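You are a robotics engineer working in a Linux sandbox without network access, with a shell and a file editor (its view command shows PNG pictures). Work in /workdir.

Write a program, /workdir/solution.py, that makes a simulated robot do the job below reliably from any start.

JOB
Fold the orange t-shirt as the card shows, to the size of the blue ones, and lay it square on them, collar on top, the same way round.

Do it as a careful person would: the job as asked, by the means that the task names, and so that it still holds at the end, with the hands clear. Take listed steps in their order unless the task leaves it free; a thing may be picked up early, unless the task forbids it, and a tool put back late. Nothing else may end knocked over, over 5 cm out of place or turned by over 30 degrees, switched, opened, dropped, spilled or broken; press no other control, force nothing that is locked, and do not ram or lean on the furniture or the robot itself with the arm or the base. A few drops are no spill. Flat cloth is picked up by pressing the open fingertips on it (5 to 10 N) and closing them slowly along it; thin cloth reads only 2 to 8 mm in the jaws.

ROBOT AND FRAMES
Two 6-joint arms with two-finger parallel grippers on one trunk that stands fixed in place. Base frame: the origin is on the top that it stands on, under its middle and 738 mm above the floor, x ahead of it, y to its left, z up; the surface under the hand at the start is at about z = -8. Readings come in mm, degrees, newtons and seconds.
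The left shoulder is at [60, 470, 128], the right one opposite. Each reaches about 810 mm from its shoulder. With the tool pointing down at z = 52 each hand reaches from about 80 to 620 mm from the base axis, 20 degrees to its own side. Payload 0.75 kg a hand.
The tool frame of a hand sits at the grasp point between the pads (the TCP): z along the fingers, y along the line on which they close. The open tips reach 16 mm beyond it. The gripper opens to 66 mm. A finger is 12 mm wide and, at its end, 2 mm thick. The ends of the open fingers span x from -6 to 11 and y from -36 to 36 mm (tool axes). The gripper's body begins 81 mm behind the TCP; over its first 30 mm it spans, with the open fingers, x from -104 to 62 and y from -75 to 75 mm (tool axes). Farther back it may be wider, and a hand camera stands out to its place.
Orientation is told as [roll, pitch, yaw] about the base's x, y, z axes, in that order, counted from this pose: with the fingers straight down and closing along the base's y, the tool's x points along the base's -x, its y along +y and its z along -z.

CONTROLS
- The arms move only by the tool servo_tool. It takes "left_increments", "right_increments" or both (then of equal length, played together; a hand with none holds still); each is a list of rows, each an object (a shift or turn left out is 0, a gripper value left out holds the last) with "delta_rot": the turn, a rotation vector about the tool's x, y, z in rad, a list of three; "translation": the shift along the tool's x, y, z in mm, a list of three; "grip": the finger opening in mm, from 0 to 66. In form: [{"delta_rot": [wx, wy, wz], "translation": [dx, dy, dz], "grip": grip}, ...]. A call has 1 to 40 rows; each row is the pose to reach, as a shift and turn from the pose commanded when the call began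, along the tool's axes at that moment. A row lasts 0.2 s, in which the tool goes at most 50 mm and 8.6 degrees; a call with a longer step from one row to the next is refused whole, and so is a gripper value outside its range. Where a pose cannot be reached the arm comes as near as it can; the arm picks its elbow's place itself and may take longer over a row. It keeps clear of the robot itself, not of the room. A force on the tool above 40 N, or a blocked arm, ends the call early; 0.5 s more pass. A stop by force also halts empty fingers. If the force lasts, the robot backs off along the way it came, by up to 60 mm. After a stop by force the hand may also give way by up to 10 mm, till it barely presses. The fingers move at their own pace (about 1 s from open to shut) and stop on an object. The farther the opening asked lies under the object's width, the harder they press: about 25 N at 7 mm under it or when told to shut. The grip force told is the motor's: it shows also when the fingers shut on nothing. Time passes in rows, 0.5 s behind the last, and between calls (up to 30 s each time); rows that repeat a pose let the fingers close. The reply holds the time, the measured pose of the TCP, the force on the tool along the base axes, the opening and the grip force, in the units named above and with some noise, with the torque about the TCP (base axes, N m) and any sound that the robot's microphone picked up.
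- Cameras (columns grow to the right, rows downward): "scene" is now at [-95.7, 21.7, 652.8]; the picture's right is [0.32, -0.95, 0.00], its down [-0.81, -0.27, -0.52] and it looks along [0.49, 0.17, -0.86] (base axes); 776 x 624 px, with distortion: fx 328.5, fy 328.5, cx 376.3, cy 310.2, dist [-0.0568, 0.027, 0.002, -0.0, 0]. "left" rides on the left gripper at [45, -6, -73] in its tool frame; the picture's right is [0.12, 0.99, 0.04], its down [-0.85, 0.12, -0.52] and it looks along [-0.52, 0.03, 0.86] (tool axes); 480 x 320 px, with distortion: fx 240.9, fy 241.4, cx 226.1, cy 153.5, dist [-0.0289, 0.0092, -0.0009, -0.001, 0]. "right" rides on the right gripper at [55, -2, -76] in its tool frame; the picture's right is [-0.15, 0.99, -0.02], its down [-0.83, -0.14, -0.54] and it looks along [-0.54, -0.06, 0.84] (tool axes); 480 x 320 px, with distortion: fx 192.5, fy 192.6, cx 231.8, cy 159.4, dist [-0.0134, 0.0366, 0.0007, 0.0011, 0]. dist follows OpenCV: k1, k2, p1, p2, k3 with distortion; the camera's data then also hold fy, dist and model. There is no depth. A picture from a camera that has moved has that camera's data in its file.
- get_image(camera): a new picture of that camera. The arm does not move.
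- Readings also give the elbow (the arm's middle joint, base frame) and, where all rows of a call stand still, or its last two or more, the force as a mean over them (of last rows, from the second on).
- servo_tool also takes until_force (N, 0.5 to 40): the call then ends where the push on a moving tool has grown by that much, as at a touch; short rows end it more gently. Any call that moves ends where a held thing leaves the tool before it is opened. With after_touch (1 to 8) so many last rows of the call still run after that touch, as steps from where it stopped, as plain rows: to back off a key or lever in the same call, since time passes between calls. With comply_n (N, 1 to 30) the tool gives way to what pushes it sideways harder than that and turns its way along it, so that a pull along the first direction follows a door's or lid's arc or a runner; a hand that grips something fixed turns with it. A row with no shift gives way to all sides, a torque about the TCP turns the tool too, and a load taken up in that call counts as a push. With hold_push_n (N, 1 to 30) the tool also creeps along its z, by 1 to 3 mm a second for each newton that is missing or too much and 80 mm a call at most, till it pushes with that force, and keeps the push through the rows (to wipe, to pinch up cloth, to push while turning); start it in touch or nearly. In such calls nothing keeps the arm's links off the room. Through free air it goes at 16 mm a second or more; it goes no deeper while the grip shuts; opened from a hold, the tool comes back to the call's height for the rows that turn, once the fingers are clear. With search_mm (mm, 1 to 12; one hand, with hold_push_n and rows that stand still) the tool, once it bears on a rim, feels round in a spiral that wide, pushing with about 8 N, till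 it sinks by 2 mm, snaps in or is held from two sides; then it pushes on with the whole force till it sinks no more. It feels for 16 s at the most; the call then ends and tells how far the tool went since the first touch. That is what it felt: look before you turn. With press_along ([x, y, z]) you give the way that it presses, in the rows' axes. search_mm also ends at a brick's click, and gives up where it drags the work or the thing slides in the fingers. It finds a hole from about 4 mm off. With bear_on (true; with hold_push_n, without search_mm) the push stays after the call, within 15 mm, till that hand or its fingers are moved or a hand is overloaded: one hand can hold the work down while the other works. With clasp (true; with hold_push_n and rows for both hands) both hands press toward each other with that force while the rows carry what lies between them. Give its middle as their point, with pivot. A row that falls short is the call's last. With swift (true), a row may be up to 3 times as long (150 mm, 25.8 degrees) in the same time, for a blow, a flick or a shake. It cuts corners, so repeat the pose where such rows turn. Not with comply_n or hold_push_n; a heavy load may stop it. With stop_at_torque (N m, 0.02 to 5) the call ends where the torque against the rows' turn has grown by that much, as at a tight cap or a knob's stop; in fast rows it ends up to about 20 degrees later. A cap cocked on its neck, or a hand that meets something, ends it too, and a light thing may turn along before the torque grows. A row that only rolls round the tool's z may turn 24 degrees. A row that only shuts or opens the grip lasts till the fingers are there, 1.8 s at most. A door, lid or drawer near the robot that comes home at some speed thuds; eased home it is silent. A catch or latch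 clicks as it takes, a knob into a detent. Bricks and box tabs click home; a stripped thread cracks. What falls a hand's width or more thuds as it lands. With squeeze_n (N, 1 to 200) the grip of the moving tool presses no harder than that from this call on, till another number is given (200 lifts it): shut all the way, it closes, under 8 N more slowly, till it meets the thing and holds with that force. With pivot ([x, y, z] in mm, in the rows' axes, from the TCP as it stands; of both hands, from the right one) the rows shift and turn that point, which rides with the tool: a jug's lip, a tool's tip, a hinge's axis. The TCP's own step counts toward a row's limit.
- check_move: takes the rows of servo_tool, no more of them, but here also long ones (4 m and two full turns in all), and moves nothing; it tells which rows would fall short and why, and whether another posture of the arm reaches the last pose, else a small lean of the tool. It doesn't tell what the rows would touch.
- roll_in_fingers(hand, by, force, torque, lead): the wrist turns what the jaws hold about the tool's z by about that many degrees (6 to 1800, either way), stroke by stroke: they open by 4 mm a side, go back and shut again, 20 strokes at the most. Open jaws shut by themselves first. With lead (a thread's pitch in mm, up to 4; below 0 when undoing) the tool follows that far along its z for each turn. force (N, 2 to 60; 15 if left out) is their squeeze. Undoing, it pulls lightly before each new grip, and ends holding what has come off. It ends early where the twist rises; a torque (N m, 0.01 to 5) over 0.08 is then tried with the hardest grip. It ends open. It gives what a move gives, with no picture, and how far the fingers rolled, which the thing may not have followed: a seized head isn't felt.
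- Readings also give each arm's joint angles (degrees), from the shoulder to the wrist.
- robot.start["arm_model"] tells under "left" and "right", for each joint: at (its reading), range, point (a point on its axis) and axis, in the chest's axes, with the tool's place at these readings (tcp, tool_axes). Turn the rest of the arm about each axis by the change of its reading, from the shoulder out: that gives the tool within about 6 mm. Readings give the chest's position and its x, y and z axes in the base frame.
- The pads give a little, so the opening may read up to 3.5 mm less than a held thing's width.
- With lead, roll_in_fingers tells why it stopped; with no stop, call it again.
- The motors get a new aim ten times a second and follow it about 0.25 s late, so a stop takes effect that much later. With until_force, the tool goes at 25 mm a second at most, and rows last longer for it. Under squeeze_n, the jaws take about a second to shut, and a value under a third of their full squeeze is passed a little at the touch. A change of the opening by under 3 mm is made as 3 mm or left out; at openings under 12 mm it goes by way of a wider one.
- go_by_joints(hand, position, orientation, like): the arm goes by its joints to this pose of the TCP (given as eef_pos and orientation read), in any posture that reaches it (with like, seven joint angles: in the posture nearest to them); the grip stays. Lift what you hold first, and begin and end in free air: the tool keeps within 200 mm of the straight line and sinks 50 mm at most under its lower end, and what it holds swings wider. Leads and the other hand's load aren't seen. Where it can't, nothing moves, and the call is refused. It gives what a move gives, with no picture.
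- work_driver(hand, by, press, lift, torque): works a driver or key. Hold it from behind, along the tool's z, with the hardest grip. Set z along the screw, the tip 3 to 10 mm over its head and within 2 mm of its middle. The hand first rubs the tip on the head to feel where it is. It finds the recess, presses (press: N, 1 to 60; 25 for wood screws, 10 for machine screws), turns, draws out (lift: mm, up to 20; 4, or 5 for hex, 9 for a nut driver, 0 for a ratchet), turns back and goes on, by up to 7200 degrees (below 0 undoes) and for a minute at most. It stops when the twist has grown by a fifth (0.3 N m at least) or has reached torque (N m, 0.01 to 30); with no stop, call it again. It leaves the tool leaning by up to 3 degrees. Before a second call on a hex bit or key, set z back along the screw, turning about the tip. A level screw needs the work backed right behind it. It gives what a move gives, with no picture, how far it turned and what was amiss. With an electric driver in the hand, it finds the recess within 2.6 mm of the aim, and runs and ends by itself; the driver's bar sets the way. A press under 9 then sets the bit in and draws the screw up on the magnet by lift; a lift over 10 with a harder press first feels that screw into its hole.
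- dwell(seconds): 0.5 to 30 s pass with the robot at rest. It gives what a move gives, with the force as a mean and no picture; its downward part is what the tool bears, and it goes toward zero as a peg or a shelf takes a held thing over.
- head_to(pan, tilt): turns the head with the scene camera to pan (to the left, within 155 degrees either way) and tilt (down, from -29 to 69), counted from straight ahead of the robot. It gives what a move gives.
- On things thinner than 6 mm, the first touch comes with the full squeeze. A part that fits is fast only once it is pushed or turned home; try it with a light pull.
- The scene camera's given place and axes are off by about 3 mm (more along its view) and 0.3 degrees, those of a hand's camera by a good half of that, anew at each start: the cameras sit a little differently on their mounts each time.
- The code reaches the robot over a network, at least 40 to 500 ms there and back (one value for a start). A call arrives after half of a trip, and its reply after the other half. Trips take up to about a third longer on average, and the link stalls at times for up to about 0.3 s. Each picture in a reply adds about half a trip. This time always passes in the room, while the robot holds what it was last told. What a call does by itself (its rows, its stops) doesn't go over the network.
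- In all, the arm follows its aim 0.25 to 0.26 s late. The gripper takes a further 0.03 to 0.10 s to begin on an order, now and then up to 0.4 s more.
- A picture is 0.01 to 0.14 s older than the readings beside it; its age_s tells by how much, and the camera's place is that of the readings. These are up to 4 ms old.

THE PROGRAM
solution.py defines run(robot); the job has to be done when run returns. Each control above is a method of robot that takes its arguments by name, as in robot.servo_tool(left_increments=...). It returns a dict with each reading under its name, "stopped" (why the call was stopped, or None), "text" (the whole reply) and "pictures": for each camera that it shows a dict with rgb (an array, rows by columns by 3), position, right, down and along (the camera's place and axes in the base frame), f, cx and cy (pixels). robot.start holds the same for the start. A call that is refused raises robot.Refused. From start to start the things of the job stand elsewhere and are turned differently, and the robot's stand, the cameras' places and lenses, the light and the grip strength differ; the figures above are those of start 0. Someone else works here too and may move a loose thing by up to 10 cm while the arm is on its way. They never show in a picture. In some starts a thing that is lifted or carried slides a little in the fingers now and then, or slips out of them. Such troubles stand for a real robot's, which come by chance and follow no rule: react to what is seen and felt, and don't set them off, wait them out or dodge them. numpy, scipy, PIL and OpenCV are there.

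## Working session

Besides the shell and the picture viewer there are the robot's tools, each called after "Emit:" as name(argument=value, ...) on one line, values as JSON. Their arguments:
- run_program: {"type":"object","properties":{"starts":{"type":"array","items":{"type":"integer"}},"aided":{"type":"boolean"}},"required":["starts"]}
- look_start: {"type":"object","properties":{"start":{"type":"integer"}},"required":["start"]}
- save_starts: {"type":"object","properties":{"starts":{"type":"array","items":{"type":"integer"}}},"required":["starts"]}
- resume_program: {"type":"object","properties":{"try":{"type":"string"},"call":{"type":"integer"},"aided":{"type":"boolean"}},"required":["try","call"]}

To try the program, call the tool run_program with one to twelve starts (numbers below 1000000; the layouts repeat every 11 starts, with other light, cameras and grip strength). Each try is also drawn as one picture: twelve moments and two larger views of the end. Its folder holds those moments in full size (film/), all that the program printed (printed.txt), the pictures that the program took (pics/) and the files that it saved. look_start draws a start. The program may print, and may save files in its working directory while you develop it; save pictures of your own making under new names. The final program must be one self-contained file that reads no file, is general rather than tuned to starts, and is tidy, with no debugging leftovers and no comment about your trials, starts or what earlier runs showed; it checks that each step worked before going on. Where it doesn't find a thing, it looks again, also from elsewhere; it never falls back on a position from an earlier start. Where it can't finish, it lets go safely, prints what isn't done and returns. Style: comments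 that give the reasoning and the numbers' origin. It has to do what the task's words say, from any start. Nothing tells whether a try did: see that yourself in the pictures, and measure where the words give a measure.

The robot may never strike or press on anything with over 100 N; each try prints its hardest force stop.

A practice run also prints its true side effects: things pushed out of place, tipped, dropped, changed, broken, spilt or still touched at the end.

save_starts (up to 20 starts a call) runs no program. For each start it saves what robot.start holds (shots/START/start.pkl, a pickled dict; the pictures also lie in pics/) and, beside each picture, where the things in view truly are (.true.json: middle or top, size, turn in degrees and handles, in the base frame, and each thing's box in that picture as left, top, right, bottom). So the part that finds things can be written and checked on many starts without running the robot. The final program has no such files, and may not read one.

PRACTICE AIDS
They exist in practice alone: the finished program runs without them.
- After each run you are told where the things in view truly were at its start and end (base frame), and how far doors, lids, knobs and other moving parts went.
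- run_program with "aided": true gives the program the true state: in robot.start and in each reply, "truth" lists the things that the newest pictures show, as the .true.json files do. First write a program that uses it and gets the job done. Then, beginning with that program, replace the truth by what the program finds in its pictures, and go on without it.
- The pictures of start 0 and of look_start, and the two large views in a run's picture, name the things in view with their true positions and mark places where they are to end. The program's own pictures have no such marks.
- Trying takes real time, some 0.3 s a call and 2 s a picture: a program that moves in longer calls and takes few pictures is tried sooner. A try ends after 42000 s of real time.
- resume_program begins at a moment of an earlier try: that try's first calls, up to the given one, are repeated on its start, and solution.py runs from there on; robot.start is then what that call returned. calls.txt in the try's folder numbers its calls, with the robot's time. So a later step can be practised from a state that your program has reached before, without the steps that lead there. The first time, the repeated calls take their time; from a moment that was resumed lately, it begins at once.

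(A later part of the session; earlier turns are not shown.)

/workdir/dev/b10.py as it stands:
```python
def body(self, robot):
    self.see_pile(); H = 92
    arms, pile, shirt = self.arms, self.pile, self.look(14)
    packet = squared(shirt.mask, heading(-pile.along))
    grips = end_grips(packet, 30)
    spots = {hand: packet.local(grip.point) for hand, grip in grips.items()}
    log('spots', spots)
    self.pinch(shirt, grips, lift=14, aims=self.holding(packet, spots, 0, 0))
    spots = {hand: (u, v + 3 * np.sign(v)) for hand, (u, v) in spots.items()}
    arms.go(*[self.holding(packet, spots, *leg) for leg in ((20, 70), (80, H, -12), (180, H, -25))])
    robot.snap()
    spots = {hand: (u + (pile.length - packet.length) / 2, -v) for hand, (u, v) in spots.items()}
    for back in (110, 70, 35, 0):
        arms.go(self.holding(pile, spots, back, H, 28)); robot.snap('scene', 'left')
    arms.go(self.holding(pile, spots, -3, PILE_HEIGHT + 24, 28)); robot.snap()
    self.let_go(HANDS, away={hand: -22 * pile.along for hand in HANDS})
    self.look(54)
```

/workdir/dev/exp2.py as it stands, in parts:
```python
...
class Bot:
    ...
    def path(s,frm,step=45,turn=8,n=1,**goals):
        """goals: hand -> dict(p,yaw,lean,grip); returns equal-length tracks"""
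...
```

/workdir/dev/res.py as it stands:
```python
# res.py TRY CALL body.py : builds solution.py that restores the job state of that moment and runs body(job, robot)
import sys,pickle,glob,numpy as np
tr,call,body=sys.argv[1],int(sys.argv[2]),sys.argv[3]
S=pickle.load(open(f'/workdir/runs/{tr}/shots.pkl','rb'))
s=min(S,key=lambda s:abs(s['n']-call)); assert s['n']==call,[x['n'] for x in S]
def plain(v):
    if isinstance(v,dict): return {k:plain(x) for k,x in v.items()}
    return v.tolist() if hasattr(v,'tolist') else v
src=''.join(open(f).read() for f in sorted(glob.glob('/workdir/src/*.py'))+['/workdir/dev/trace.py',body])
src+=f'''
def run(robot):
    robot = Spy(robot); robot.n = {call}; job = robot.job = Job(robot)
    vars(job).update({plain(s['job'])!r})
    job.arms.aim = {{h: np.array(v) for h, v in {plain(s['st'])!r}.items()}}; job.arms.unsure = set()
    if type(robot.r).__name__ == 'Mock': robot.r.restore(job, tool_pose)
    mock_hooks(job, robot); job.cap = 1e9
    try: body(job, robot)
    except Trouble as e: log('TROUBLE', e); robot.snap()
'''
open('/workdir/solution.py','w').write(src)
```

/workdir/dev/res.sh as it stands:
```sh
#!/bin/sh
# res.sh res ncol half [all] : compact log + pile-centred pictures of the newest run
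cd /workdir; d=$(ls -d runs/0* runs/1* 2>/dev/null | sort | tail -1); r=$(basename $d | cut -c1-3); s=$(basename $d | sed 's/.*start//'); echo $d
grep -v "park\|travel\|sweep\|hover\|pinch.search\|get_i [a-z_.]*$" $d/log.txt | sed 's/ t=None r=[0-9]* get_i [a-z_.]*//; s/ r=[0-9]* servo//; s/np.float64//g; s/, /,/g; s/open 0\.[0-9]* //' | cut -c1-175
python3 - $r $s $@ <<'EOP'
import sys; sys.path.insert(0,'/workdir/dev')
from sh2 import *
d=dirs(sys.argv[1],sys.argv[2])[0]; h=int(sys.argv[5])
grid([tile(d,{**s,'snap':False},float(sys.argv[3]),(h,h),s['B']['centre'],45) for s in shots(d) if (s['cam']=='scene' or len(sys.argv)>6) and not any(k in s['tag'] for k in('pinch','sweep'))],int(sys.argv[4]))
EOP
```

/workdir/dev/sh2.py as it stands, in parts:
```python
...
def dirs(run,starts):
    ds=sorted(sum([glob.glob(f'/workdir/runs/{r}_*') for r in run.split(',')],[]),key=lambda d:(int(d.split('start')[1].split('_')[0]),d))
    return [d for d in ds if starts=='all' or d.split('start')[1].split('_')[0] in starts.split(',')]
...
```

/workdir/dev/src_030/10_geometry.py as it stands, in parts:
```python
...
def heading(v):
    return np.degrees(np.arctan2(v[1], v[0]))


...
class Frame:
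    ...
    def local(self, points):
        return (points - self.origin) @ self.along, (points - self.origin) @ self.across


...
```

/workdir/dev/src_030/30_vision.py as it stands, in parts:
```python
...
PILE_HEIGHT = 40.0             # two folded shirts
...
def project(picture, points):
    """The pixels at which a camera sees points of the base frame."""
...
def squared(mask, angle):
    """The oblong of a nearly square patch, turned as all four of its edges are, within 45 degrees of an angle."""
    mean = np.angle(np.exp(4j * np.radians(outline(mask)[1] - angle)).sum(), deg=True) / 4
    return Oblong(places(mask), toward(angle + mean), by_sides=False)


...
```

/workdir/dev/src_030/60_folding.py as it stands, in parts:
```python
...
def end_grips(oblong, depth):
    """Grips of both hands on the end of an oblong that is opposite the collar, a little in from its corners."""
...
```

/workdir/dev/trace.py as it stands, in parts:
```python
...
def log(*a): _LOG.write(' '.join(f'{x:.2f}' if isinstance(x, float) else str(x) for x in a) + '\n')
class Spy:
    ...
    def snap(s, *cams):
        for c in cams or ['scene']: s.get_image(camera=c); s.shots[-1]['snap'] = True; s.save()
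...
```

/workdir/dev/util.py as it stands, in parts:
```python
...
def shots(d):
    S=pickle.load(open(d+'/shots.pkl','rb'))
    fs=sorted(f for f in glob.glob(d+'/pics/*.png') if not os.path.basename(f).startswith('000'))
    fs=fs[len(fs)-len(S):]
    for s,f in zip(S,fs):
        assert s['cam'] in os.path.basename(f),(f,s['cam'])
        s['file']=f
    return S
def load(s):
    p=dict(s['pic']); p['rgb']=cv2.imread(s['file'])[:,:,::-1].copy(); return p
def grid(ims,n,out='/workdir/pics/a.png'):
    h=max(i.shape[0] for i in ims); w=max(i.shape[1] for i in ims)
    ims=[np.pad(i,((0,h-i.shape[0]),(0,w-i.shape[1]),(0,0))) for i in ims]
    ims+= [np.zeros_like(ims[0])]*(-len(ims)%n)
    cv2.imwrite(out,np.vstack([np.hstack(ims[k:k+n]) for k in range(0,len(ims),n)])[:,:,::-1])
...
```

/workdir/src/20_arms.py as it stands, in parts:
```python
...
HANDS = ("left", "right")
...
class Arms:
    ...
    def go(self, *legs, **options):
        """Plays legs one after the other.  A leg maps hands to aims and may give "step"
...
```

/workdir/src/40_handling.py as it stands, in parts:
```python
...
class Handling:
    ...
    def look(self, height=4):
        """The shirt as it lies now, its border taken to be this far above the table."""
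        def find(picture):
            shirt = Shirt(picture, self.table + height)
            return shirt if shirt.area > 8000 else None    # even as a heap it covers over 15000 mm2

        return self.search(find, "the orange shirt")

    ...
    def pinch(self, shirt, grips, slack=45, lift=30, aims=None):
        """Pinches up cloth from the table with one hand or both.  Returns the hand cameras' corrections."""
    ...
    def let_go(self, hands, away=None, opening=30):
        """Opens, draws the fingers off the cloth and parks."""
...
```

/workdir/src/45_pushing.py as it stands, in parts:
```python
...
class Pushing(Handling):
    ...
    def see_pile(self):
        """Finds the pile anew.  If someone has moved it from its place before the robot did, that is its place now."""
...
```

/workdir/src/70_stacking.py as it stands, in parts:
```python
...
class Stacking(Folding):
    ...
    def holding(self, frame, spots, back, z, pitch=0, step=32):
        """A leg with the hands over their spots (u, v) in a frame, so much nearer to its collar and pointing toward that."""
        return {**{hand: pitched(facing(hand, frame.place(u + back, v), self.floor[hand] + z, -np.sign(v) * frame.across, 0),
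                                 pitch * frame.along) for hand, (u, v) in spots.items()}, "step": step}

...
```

```bash
cd /workdir; sh dev/res.sh 1.15 5 150 all
```

```text
runs/035_start6
133 [[291,-34,16],[269,45,9],[218,68,5],[204,38,14],[293,10,-3]] top 44.0 B None
pile [429.1  12.1] 177.48 177.31 211.09
134 [[291,-34,16],[269,45,9],[218,68,5],[204,38,14],[293,10,-3]] top 44.0 B None
spots {'left': ((28.562830962847453),(68.31255727880922)),'right': ((40.45318170298419),(-68.68944548452548))}
137 t=229.4 body.pinch | l [106.8 65.9 1.8 -89.8 4.8 -25.4 5. ] g19 F[-1 -1 -2] | r [118.1 -66. 8. 91.3 4.6 26.6 5.3] g28 F[-1 4 4]
138 t=231.9 body | l [287.8 72.4 80.7 -83.4 -23.2 -26.3 4.7] g17 F[-7 6 0] | r [298.5 -74.5 81.8 84.2 -23.8 25.9 5. ] g18 F[-9 -7 -1]
139 [[299,-36,14],[279,40,1],[236,60,6],[238,31,20],[296,7,-3]] top 98.0 B [[416,21,4],[424,8,23]]
140 t=233.5 body | l [391.4 85.2 78.7 -85.8 -27.8 -25.1 4.7] g18 F[-14 7 0] | r [374.2 -58.9 80.7 81.1 -25.2 27.4 5. ] g18 F[-14 -9 -2]
141 [[302,-31,12],[284,50,1],[270,81,29],[288,51,36],[295,16,-3]] top 96.0 B [[426,9,23],[417,21,4]]
143 t=234.9 body | l [432.8 81.8 77.9 -85.9 -27.9 -25. 4.7] g17 F[-17 9 -1] | r [414.1 -59. 78.6 80.9 -25.6 27.5 5. ] g18 F[-15 -10 -2]
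144 [[300,-31,2],[290,60,10],[305,85,43],[323,52,43],[293,20,-3]] top 94.0 B [[429,9,23],[418,21,4]]
146 t=236.4 body | l [466. 80.8 76.4 -85.6 -25.2 -27.9 4.7] g17 F[-20 10 -2] | r [449.7 -59.7 78.1 81. -25.7 27.4 5. ] g19 F[-20 -12 -3]
147 [[305,-39,10],[310,65,27],[336,85,55],[355,52,51],[294,20,4]] top 93.0 B [[433,9,24],[419,21,4]]
149 t=237.8 body | l [500.3 78.9 77.4 -85.6 -19.6 -32.4 4.7] g17 F[-19 9 0] | r [482.4 -61. 77.4 80.7 -20.2 32.3 5. ] g19 F[-19 -11 -1]
150 [[340,-36,37],[341,70,49],[377,87,61],[391,52,54],[329,21,26]] top 93.0 B [[437,9,26],[420,21,4]]
152 t=239.2 body | l [505. 78.1 53.7 -85.9 -19. -32.8 4.7] g18 F[-1 -1 3] | r [486.6 -60.3 49.4 80.9 -21.3 31.6 5. ] g18 F[-21 -12 -1]
153 [[341,-40,39],[343,68,49],[379,86,59],[393,51,49],[329,17,28]] top 80.0 B [[437,9,25],[420,21,4]]
154 t=241.1 body.let_go | l [531.4 79. 109.1 -85.1 -12.1 -38.7 29.7] g0 F[19 -9 -1] | r [512.4 -65.4 107.8 80. -14.9 37.4 30. ] g0 F[ 1 2 -6]
156 [[329,-42,27],[328,70,37],[364,85,54],[376,49,43],[321,20,21]] top 72.0 B [[433,9,23],[419,21,4]]Traceback (most recent call last):
  File "<stdin>", line 4, in <module>
TypeError: 'NoneType' object is not subscriptable
```

View /workdir/pics/a.png

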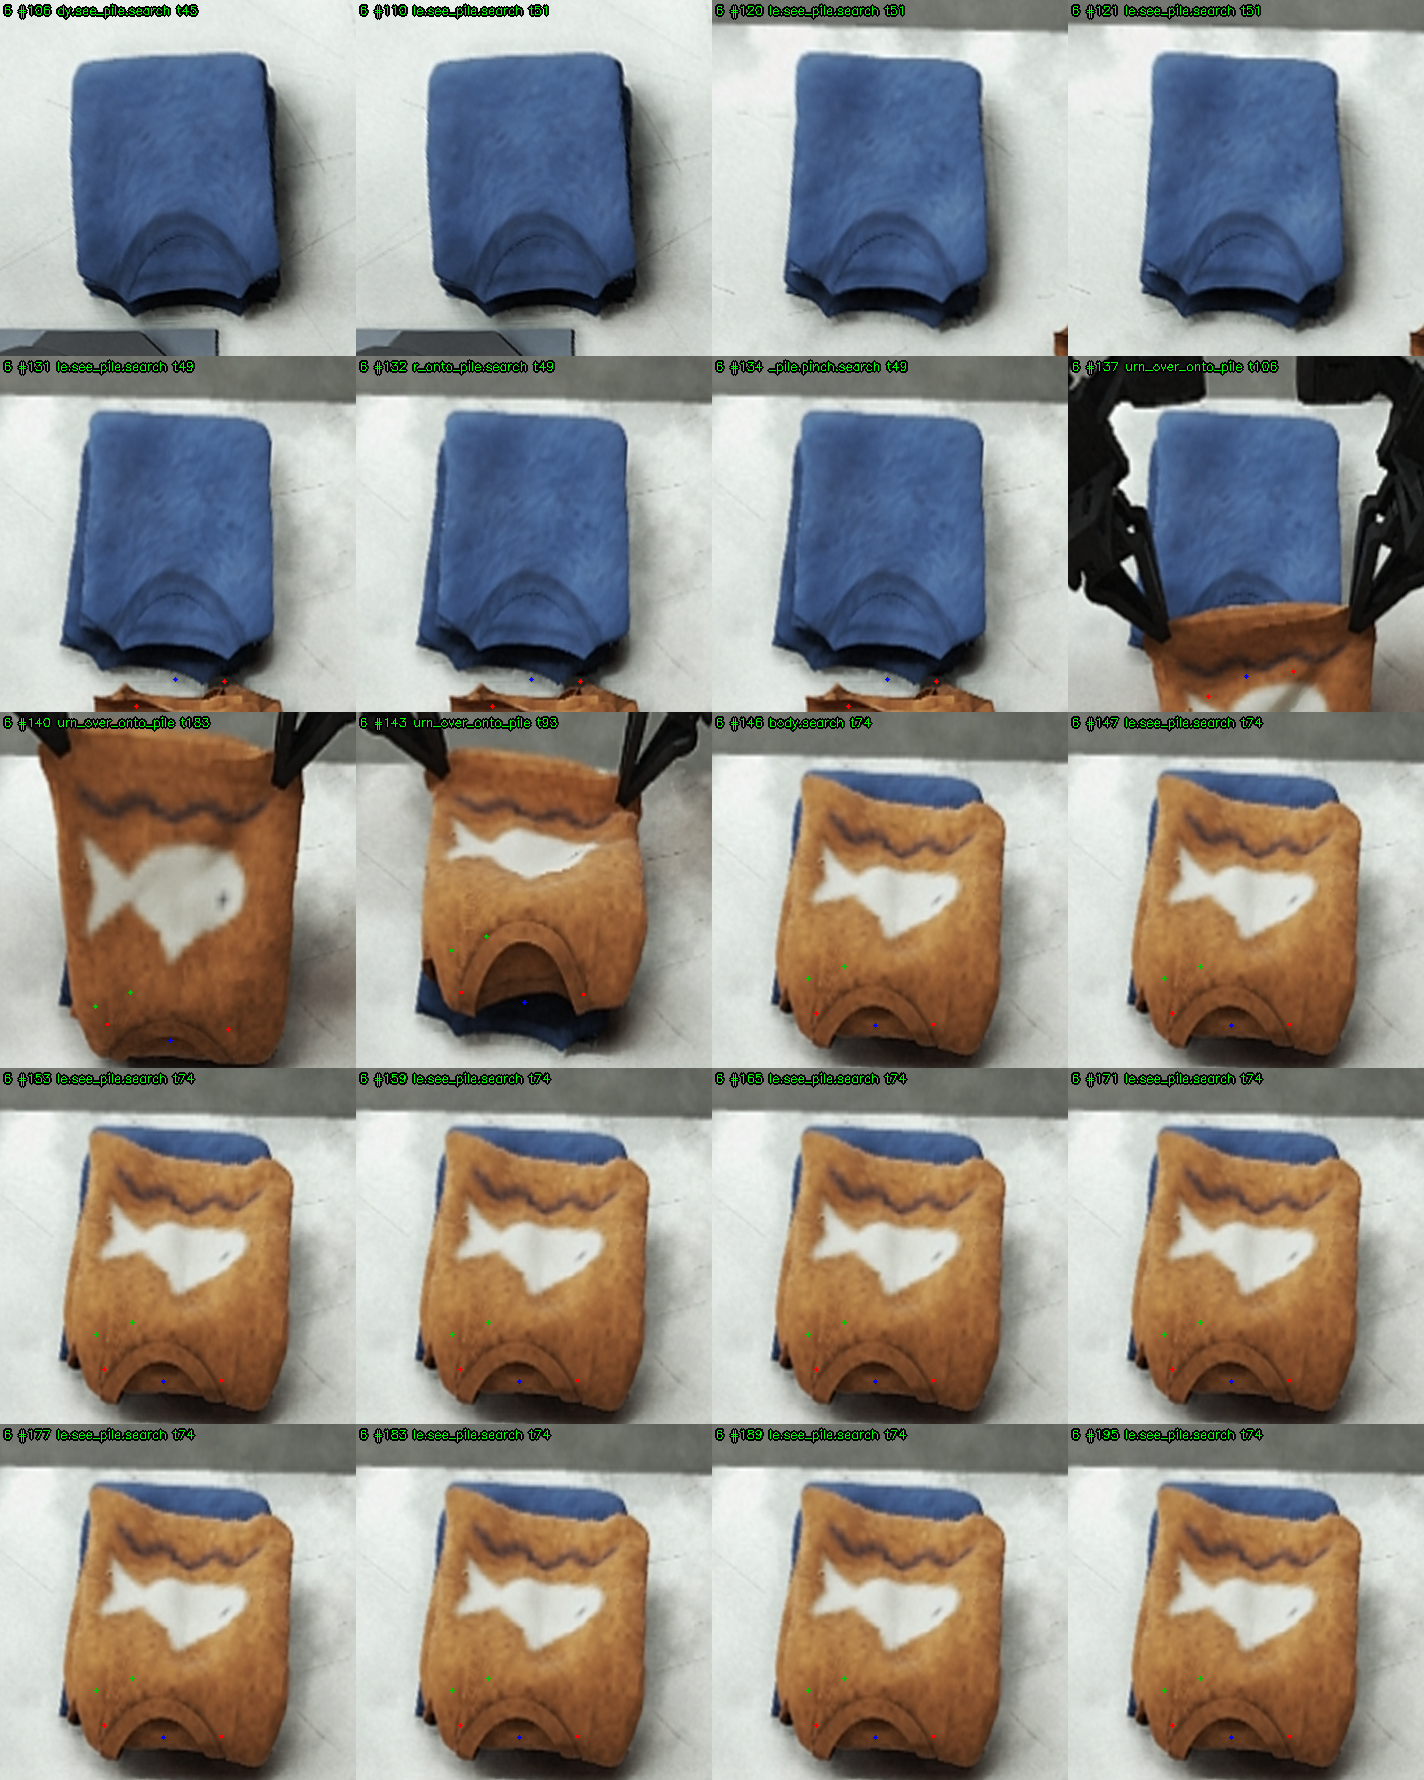

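```bash
cd /workdir; sed -i "s/for s in shots(d) if (s\['cam'\]/for s in shots(d) if s['B'] and (s['cam']/; s/^cd \/workdir; d=/cd \/workdir; rm -f pics\/a.png; d=/" dev/res.sh; sh dev/res.sh 1.0 4 150 all >/dev/null
```

```text
(no output)
```

View /workdir/pics/a.png

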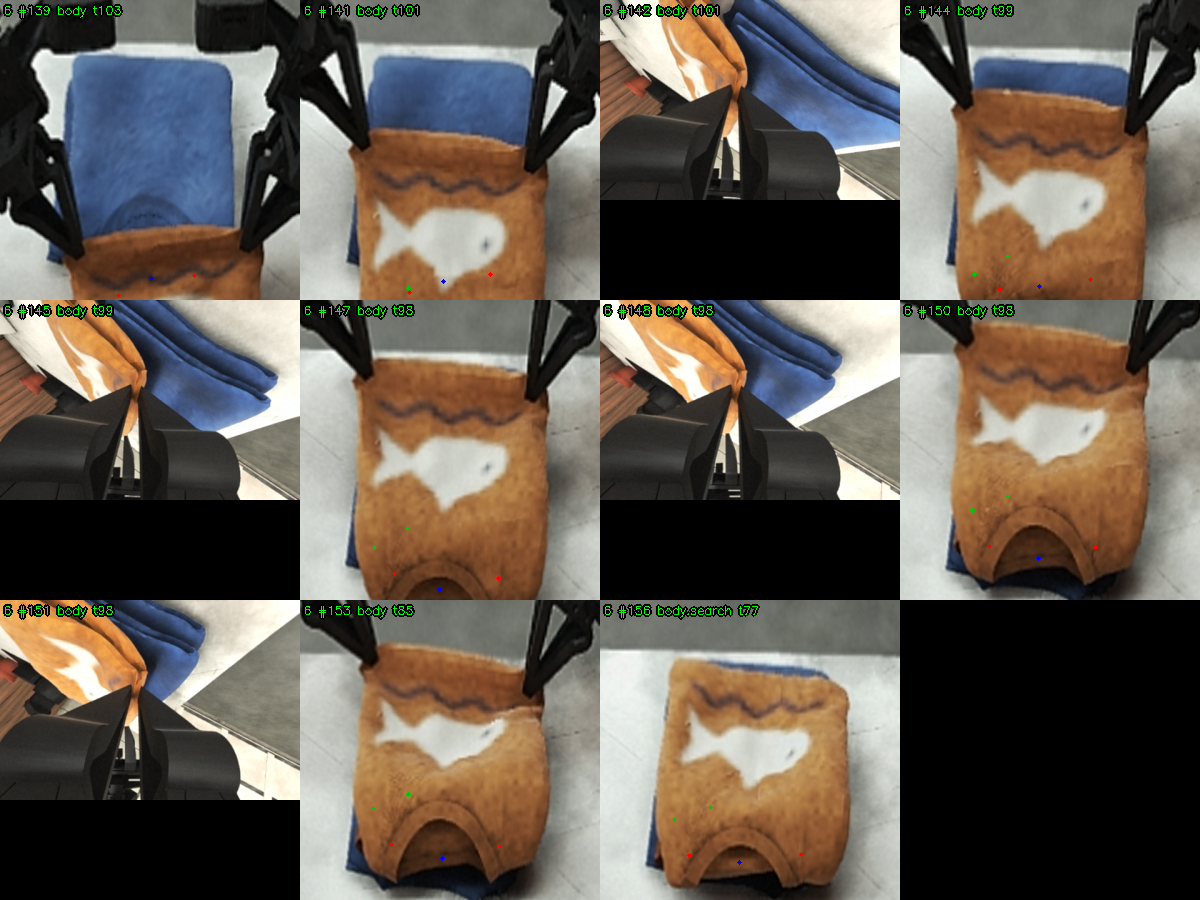

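```bash
cd /workdir; python3 - <<'EOF'
s=open('dev/b10.py').read()
i=s.index("    for back in")
s=s[:i].replace("    robot.snap()\n","")+'''    arms.go(self.holding(pile, spots, 110, H, 25), self.holding(pile, spots, 30, H, 20), self.holding(pile, spots, -15, H + 10, 10)); robot.snap('scene', 'left')
    arms.go(self.holding(pile, spots, -35, H + 15, 5)); robot.snap('scene', 'left')
    arms.go(self.holding(pile, spots, 10, H + 10, 15)); robot.snap('scene', 'left')
    arms.go(self.holding(pile, spots, -8, PILE_HEIGHT + 24, 28)); robot.snap()
    self.let_go(HANDS, away={hand: -22 * pile.along for hand in HANDS})
    self.look(54)
    log(robot.T['centre'], robot.T['corners']); log(robot.B['corners'])
'''
open('dev/b10.py','w').write(s)
EOF
python3 dev/res.py 034_start6 132 dev/b10.py
```

```text
(no output)
```

Emit:
resume_program(try="034_start6", call=132, aided=true)

```text
start 6: the program ran to its end; ended at 245 s after 20 calls; force stops 0; side effects: cp pile was pushed out of place; picture: runs/036_start6/film.png
truly, at the start (base frame, mm): orange t-shirt middle [270.0, 3.0, 24.0], its own corners (two of the hem, then the upper outer ends) [[277.0, 54.0, -3.0], [289.0, -11.0, -4.0], [312.0, -75.0, -3.0], [217.0, 57.0, -3.0]], the middle of its top edge [270.0, -54.0, 17.0], 20% lying open; folded blue t-shirt middle [293.0, 385.0, 25.0]; folded blue t-shirt middle [287.0, 390.0, 5.0]
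truly, at the end (base frame, mm): orange t-shirt middle [406.0, 8.0, 48.0], its own corners (two of the hem, then the upper outer ends) [[327.0, -42.0, 35.0], [334.0, 60.0, 46.0], [365.0, 77.0, 60.0], [379.0, 47.0, 51.0]], the middle of its top edge [322.0, 13.0, 20.0], 25% lying open
```

```bash
cd /workdir; sh dev/res.sh 1.0 4 150 all
```

```text
runs/036_start6
133 [[291,-34,16],[269,45,9],[218,68,5],[204,38,14],[293,10,-3]] top 44.0 B None
pile [429.1  12.1] 177.45 177.31 211.05
134 [[291,-34,16],[269,45,9],[218,68,5],[204,38,14],[293,10,-3]] top 44.0 B None
spots {'left': ((28.700414290322385),(68.5003103329618)),'right': ((40.319421025335814),(-68.5003103329618))}
137 t=229.4 body.pinch | l [107.4 65.3 1.6 -90. 5.2 -25.5 5. ] g20 F[-1 0 -2] | r [118. -66.7 7.8 91.1 4.5 26.5 6. ] g18 F[-1 0 4]
138 t=232.3 body | l [288. 72.8 80.4 -83.5 -23.4 -26.3 4.2] g19 F[-8 6 0] | r [299. -73.7 82.3 84.5 -24. 25.5 5.3] g18 F[-10 -8 -1]
139 t=234.8 body | l [515.8 79.5 82.9 -90.1 -9.3 -27.4 4.2] g20 F[-13 7 -2] | r [498.8 -60.6 88.9 84.8 -9.4 25.7 5.2] g18 F[-22 -14 -4]
140 [[359,-45,57],[362,56,70],[394,75,81],[410,45,73],[352,9,43]] top 103.0 B [[441,8,29],[420,21,4]]
142 t=236.0 body | l [535.4 77.8 91. -91.4 -4.2 -27.5 4.1] g19 F[-19 10 -2] | r [516.5 -61.2 93. 86.4 -5.1 25.2 5.1] g18 F[-19 -12 -3]
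143 [[382,-44,63],[385,57,77],[420,75,80],[434,46,73],[374,10,47]] top 107.0 B [[445,8,31],[420,21,4]]
145 t=237.4 body | l [494. 80.7 72.8 -88.7 -14.7 -25.7 4.1] g19 F[ 20 -14 -1] | r [478.8 -61.2 74.3 83.5 -14. 25.4 5.2] g18 F[22 15 -2]
146 [[340,-43,43],[342,58,54],[374,77,67],[389,46,60],[337,11,26]] top 89.0 B [[436,8,26],[419,21,4]]
148 t=238.9 body | l [508.9 78.6 50.2 -86.2 -19. -32.5 4. ] g19 F[-14 6 1] | r [491.7 -61. 49.4 80.9 -19.8 32.6 5.1] g18 F[-21 -12 0]
149 [[344,-42,49],[350,59,58],[383,77,66],[398,47,57],[339,10,31]] top 84.0 B [[437,8,25],[420,21,4]]
150 t=240.8 body.let_go | l [534.9 79.3 111.6 -85.3 -10.7 -39.8 30. ] g0 F[ 18 -10 0] | r [518.4 -63.4 112.5 80.3 -12.9 38.6 30.1] g0 F[25 13 2]
152 [[327,-42,35],[334,60,46],[365,77,60],[379,47,51],[322,13,20]] top 76.0 B [[433,8,24],[419,21,4]]
[406.0,8.0,48.0] [[493.0,-85.0,48.0],[508.0,91.0,57.0],[331.0,102.0,41.0],[303.0,-71.0,30.0]]
[[533.0,-63.0,23.0],[543.0,74.0,17.0],[357.0,105.0,24.0],[344.0,-76.0,27.0]]
```

View /workdir/pics/a.png

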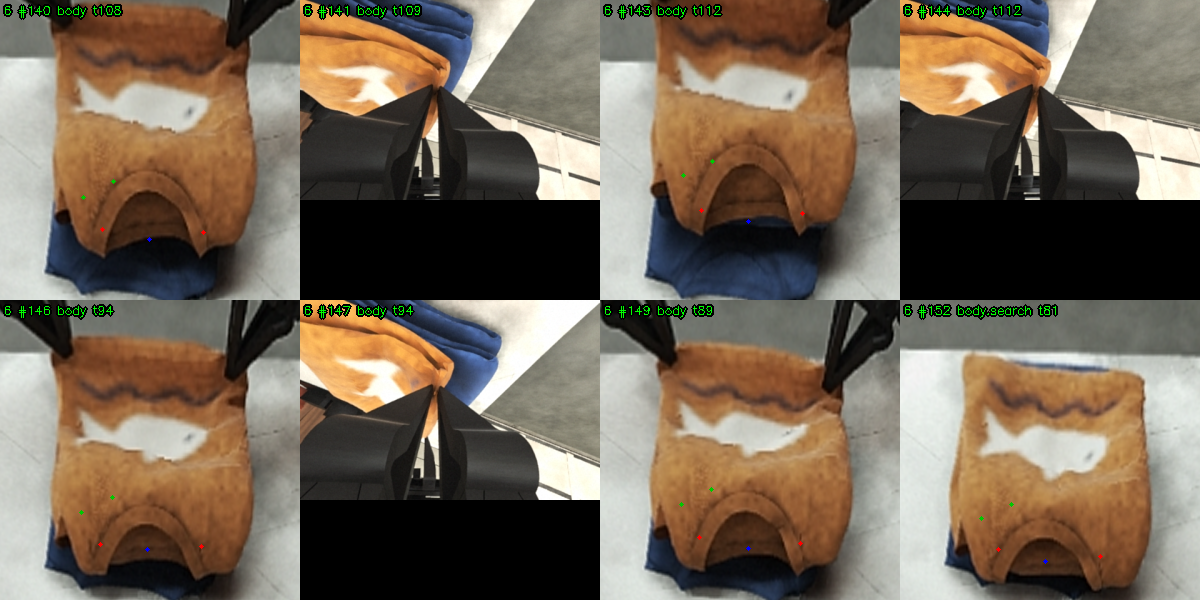

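```bash
cd /workdir; cat > dev/b10.py <<'EOF'
def body(self, robot):
    self.see_pile()
    arms, pile, shirt = self.arms, self.pile, self.look(14)
    packet = squared(shirt.mask, heading(-pile.along))
    grips = end_grips(packet, 34)
    spots = {hand: packet.local(grip.point) for hand, grip in grips.items()}
    self.pinch(shirt, grips, lift=14, aims=self.holding(packet, spots, 0, 0))
    spots = {hand: (u, v + 3 * np.sign(v)) for hand, (u, v) in spots.items()}
    first = [self.holding(packet, spots, *leg) for leg in ((25, 90), (90, 170), (125, 215))]
    spots = {hand: (34, -v) for hand, (u, v) in spots.items()}
    leg = lambda x, z, p=0: self.holding(pile, spots, pile.length - 34 - x, z, p, 40)
    arms.go(*first, leg(-75, 255), leg(-40, 245)); robot.snap('scene', 'left', 'right')
    arms.go(leg(-35, 218), leg(25, 222), leg(75, 208, 8)); robot.snap('scene', 'left')
    arms.go(leg(130, 160, 20), leg(165, 105, 28), leg(182, PILE_HEIGHT + 24, 28)); robot.snap()
    self.let_go(HANDS, away={hand: -22 * pile.along for hand in HANDS})
    self.look(54)
    log(robot.T['centre'], robot.T['corners']); log(robot.B['corners'])
EOF
python3 dev/res.py 034_start6 132 dev/b10.py
```

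```text
(no output)
```

Emit:
resume_program(try="034_start6", call=132, aided=true)

```text
start 6: the program ran to its end; ended at 243 s after 17 calls; force stops 0; side effects: cp pile was pushed out of place; picture: runs/037_start6/film.png
truly, at the start (base frame, mm): orange t-shirt middle [270.0, 3.0, 24.0], its own corners (two of the hem, then the upper outer ends) [[277.0, 54.0, -3.0], [289.0, -11.0, -4.0], [312.0, -75.0, -3.0], [217.0, 57.0, -3.0]], the middle of its top edge [270.0, -54.0, 17.0], 20% lying open; folded blue t-shirt middle [293.0, 385.0, 25.0]; folded blue t-shirt middle [287.0, 390.0, 5.0]
truly, at the end (base frame, mm): orange t-shirt middle [424.0, 10.0, 45.0], its own corners (two of the hem, then the upper outer ends) [[318.0, -73.0, 21.0], [350.0, 92.0, 45.0], [375.0, 80.0, 53.0], [385.0, 34.0, 44.0]], the middle of its top edge [303.0, 9.0, 33.0], 29% lying open
```

```bash
cd /workdir; sed -i "s/{\*\*s,'snap':False}/{**s,'snap':s.get('snap') and s['st']['left'][2]>130}/" dev/res.sh; sh dev/res.sh 1.0 4 150 all
```

```text
runs/037_start6
133 [[291,-34,16],[269,45,9],[218,68,5],[204,38,14],[293,10,-3]] top 44.0 B None
pile [429.1  12.1] 177.45 177.31 211.05
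134 [[291,-34,16],[269,45,9],[218,68,5],[204,38,14],[293,10,-3]] top 44.0 B None
137 t=229.2 body.pinch | l [111.2 65.6 1.1 -89.9 5. -25.5 5.2] g24 F[-1 -1 -2] | r [123.5 -66.8 7.2 90.9 4.5 26.4 6.6] g16 F[0 3 3]
138 t=232.3 body | l [283.3 90. 232.3 -92.2 -1.7 -25.1 5.1] g20 F[-7 6 -5] | r [276.7 -55.5 232.5 87.3 0.7 24.9 6.1] g18 F[-6 -9 -6]
139 [[335,-69,48],[323,73,57],[306,80,99],[309,34,107],[304,13,32]] top 254.0 B [[424,8,23],[416,21,4]]
142 t=234.5 body | l [398.8 84.6 196. -90.4 -9. -24.7 5.1] g19 F[-12 8 -5] | r [391.1 -58. 192.8 85.3 -6.7 25.3 6. ] g18 F[-12 -10 -6]
143 [[316,-61,18],[342,90,39],[360,81,65],[374,29,62],[298,17,16]] top 217.0 B [[424,8,23],[416,21,4]]
145 t=237.3 body | l [503.2 78.5 50.4 -86.1 -19. -32.9 5. ] g19 F[ 3 -3 2] | r [495.5 -61.1 49.4 80.7 -20. 32.7 5.7] g19 F[-20 -11 1]
146 [[319,-74,23],[351,91,45],[376,79,53],[387,34,44],[304,9,34]] top 72.0 B [[425,8,21],[416,20,4]]
147 t=239.1 body.let_go | l [529.3 79.4 113.2 -85.3 -12.1 -38.5 30. ] g0 F[ 20 -10 1] | r [521.2 -63.8 114.2 80.2 -11.6 39.9 29.7] g0 F[25 13 2]
149 [[318,-73,21],[350,92,45],[375,80,53],[385,34,44],[303,9,33]] top 72.0 B [[424,8,22],[416,20,4]]
[424.0,10.0,45.0] [[314.0,-90.0,33.0],[510.0,-82.0,41.0],[520.0,89.0,60.0],[309.0,87.0,29.0]]
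[[331.0,-77.0,11.0],[531.0,-62.0,23.0],[540.0,74.0,16.0],[346.0,101.0,32.0]]
```

View /workdir/pics/a.png

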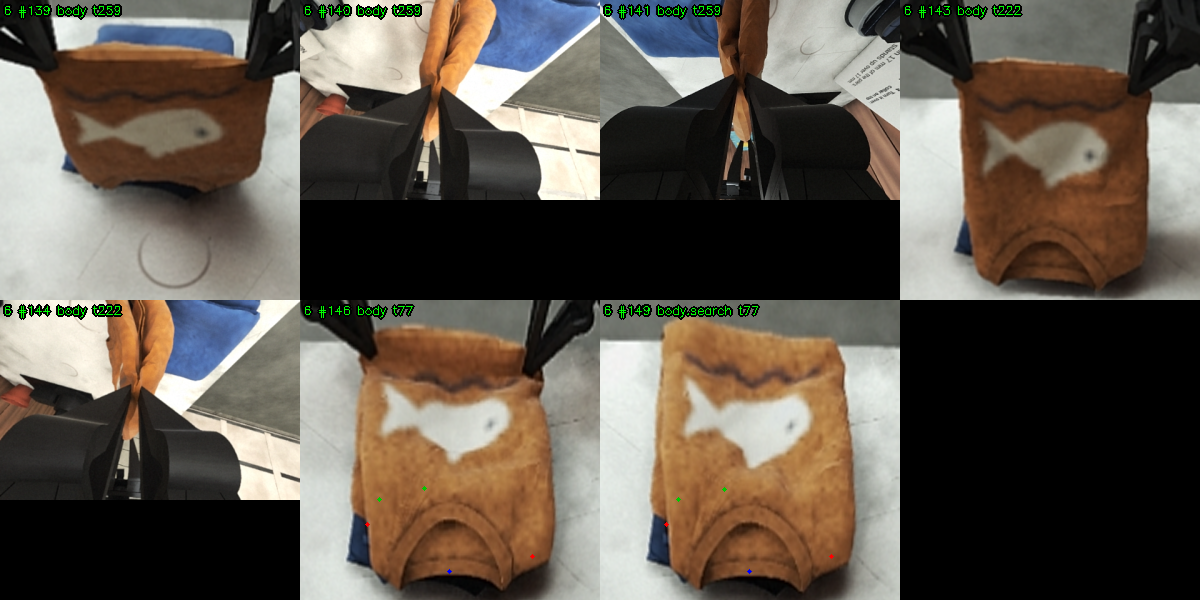

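```bash
cd /workdir; cp dev/b10.py dev/b10_hang.py; python3 - <<'EOF'
s=open('dev/b10.py').read()
i=s.index("    first ="); j=s.index("    self.let_go")
s=s[:i]+'''    arms.go(*[self.holding(packet, spots, *leg) for leg in ((0, 80), (0, 150, 0))]); robot.snap('scene')
    first = [self.holding(packet, spots, *leg) for leg in ((60, 145, -10), (150, 100, -25))]
    spots = {hand: (34, -v) for hand, (u, v) in spots.items()}
    leg = lambda x, z, p=0: self.holding(pile, spots, pile.length - 34 - x, z, p, 36)
    arms.go(*first, leg(50, 105, 25)); robot.snap('scene', 'left')
    arms.go(leg(130, 105, 25)); robot.snap('scene')
    arms.go(leg(175, 95, 25), leg(182, PILE_HEIGHT + 24, 28)); robot.snap()
'''+s[j:]
open('dev/b10.py','w').write(s)
EOF
python3 dev/res.py 034_start6 132 dev/b10.py
```

```text
(no output)
```

Emit:
resume_program(try="034_start6", call=132, aided=true)

```text
start 6: the program ran to its end; ended at 242 s after 17 calls; force stops 0; side effects: cp pile was pushed out of place; picture: runs/038_start6/film.png
truly, at the start (base frame, mm): orange t-shirt middle [270.0, 3.0, 24.0], its own corners (two of the hem, then the upper outer ends) [[277.0, 54.0, -3.0], [289.0, -11.0, -4.0], [312.0, -75.0, -3.0], [217.0, 57.0, -3.0]], the middle of its top edge [270.0, -54.0, 17.0], 20% lying open; folded blue t-shirt middle [293.0, 385.0, 25.0]; folded blue t-shirt middle [287.0, 390.0, 5.0]
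truly, at the end (base frame, mm): orange t-shirt middle [369.0, 6.0, 51.0], its own corners (two of the hem, then the upper outer ends) [[341.0, -40.0, 17.0], [350.0, 74.0, 17.0], [321.0, 73.0, 51.0], [340.0, 45.0, 55.0]], the middle of its top edge [337.0, 11.0, 18.0], 20% lying open
```

```bash
cd /workdir; sh dev/res.sh 1.0 3 160 all
```

```text
runs/038_start6
133 [[291,-34,16],[269,45,9],[218,68,5],[204,38,14],[293,10,-3]] top 44.0 B None
pile [429.1  12.1] 177.43 177.32 211.03
134 [[291,-34,16],[269,45,9],[218,68,5],[204,38,14],[293,10,-3]] top 44.0 B None
137 t=229.3 body.pinch | l [110.6 65.4 0.8 -90. 4.9 -25.7 5.2] g20 F[-1 -4 -2] | r [121.7 -68. 6.7 91.1 4.6 26.2 6.3] g24 F[-1 0 4]
138 t=231.1 body | l [113.3 72.8 129.9 -89.4 -0.2 -24.2 5.1] g19 F[ 1 -4 -6] | r [124.1 -75.8 132.2 90.9 -0.8 24.4 6. ] g22 F[ 0 3 -8]
139 [[225,-38,12],[201,39,4],[156,60,17],[152,33,33],[223,3,-3]] top 151.0 B [[424,8,23],[416,21,4]]
140 t=234.0 body | l [373.1 86.6 91.8 -86.4 -25. -25.2 4.8] g18 F[-12 7 -1] | r [365.2 -58.2 92.7 81.6 -22.8 27. 5.6] g21 F[-13 -10 -2]
141 [[248,-24,-2],[254,58,-3],[264,76,26],[285,48,25],[233,12,-3]] top 112.0 B [[426,8,23],[416,21,4]]
143 t=235.6 body | l [451.6 81.7 91.6 -86.6 -25.4 -25.2 4.8] g18 F[-18 10 -2] | r [445.4 -60.1 91. 81.6 -23.1 27. 5.6] g21 F[-17 -11 -3]
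144 [[295,-36,15],[297,72,19],[325,75,49],[345,45,55],[286,3,2]] top 112.0 B [[439,8,28],[423,21,6]]
145 t=237.1 body | l [503.7 78.1 52. -86. -19. -32.9 4.8] g18 F[ 3 -3 4] | r [495. -62. 50.3 80.8 -20.1 32.1 5.6] g21 F[-20 -12 1]
146 [[348,-38,29],[357,74,35],[385,74,71],[404,45,72],[347,5,21]] top 92.0 B [[450,8,30],[421,21,4]]
147 t=239.0 body.let_go | l [529.5 80.3 112.4 -85.7 -12.1 -38.7 29.8] g0 F[ 25 -12 2] | r [523.1 -63.1 109.4 80.1 -11.8 39.6 29.6] g0 F[ 0 1 -6]
149 [[341,-40,17],[350,74,17],[321,73,51],[340,45,55],[337,11,18]] top 84.0 B [[436,8,27],[421,21,4]]
[369.0,6.0,51.0] [[312.0,-94.0,33.0],[447.0,-83.0,39.0],[460.0,83.0,48.0],[306.0,87.0,54.0]]
[[535.0,-62.0,23.0],[544.0,74.0,17.0],[358.0,103.0,35.0],[357.0,-79.0,38.0]]
```

View /workdir/pics/a.png

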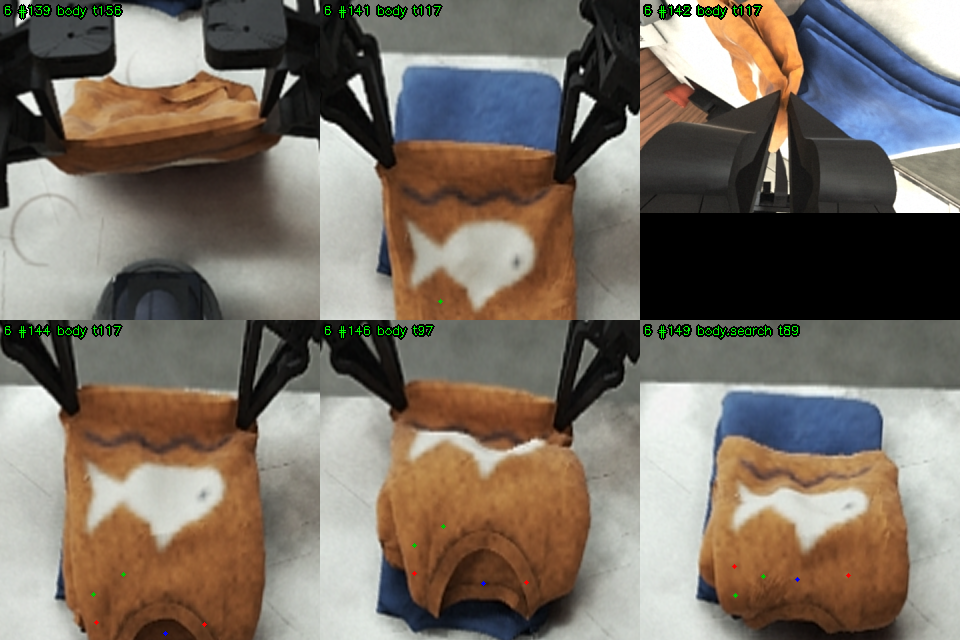

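```bash
cd /workdir; python3 - <<'EOF'
import sys; sys.path.insert(0,'/workdir/dev')
from sh2 import *
for r,ns in (('037',(134,139,143,149)),('026',(111,117)),('035',(156,))):
  d=dirs(r,'6')[0]
  for s in shots(d):
    if s['n'] in ns: print(r,s['n'],s['T']['centre'],s['T']['corners'])
print(s['T'])
d=dirs('037','6')[0]; print(sorted(glob.glob(d+'/film/*'))[-4:])
S={s['n']:s for s in shots(d)}
p=load(S[149]); c=project(p,np.array([424,10,45.]))
a=cv2.resize(cv2.getRectSubPix(p['rgb'],(160,160),(float(c[0]),float(c[1]))),(480,480),interpolation=cv2.INTER_CUBIC)
b=[cv2.resize(load(S[n])['rgb'][:200,130:330],(480,480),interpolation=cv2.INTER_CUBIC) for n in (140,144)]
grid([a]+b,3)
EOF
```

```text
037 134 [185.0, 2.0, 8.0] [[104.0, -93.0, 15.0], [286.0, -86.0, 4.0], [291.0, 79.0, 1.0], [89.0, 88.0, 13.0]]
037 139 [296.0, 15.0, 149.0] [[335.0, -69.0, 48.0], [367.0, 76.0, 82.0], [280.0, 107.0, 237.0], [270.0, -76.0, 209.0]]
037 143 [370.0, 14.0, 114.0] [[395.0, -80.0, 182.0], [409.0, 95.0, 176.0], [300.0, 86.0, 15.0], [308.0, -81.0, 24.0]]
037 149 [424.0, 10.0, 45.0] [[314.0, -90.0, 33.0], [510.0, -82.0, 41.0], [520.0, 89.0, 60.0], [309.0, 87.0, 29.0]]
026 111 [302.0, -2.0, 124.0] [[338.0, -94.0, 62.0], [358.0, 59.0, 46.0], [294.0, 87.0, 216.0], [288.0, -92.0, 180.0]]
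026 117 [389.0, -5.0, 11.0] [[288.0, -102.0, 1.0], [477.0, -90.0, 15.0], [485.0, 78.0, 9.0], [287.0, 80.0, 6.0]]
035 156 [402.0, 9.0, 46.0] [[312.0, -75.0, 31.0], [489.0, -87.0, 39.0], [506.0, 83.0, 47.0], [308.0, 91.0, 20.0]]
{'name': 'orange t-shirt', 'centre': [402.0, 9.0, 46.0], 'corners': [[312.0, -75.0, 31.0], [489.0, -87.0, 39.0], [506.0, 83.0, 47.0], [308.0, 91.0, 20.0]], 'top_z': 72.0, 'own_corners': [[329.0, -42.0, 27.0], [328.0, 70.0, 37.0], [364.0, 85.0, 54.0], [376.0, 49.0, 43.0]], 'lies_open': 0.24, 'neck': [321.0, 20.0, 21.0]}
['/workdir/runs/037_start6/film/08_237s.png', '/workdir/runs/037_start6/film/09_237s.png', '/workdir/runs/037_start6/film/10_243s.png', '/workdir/runs/037_start6/film/11_243s.png']
```

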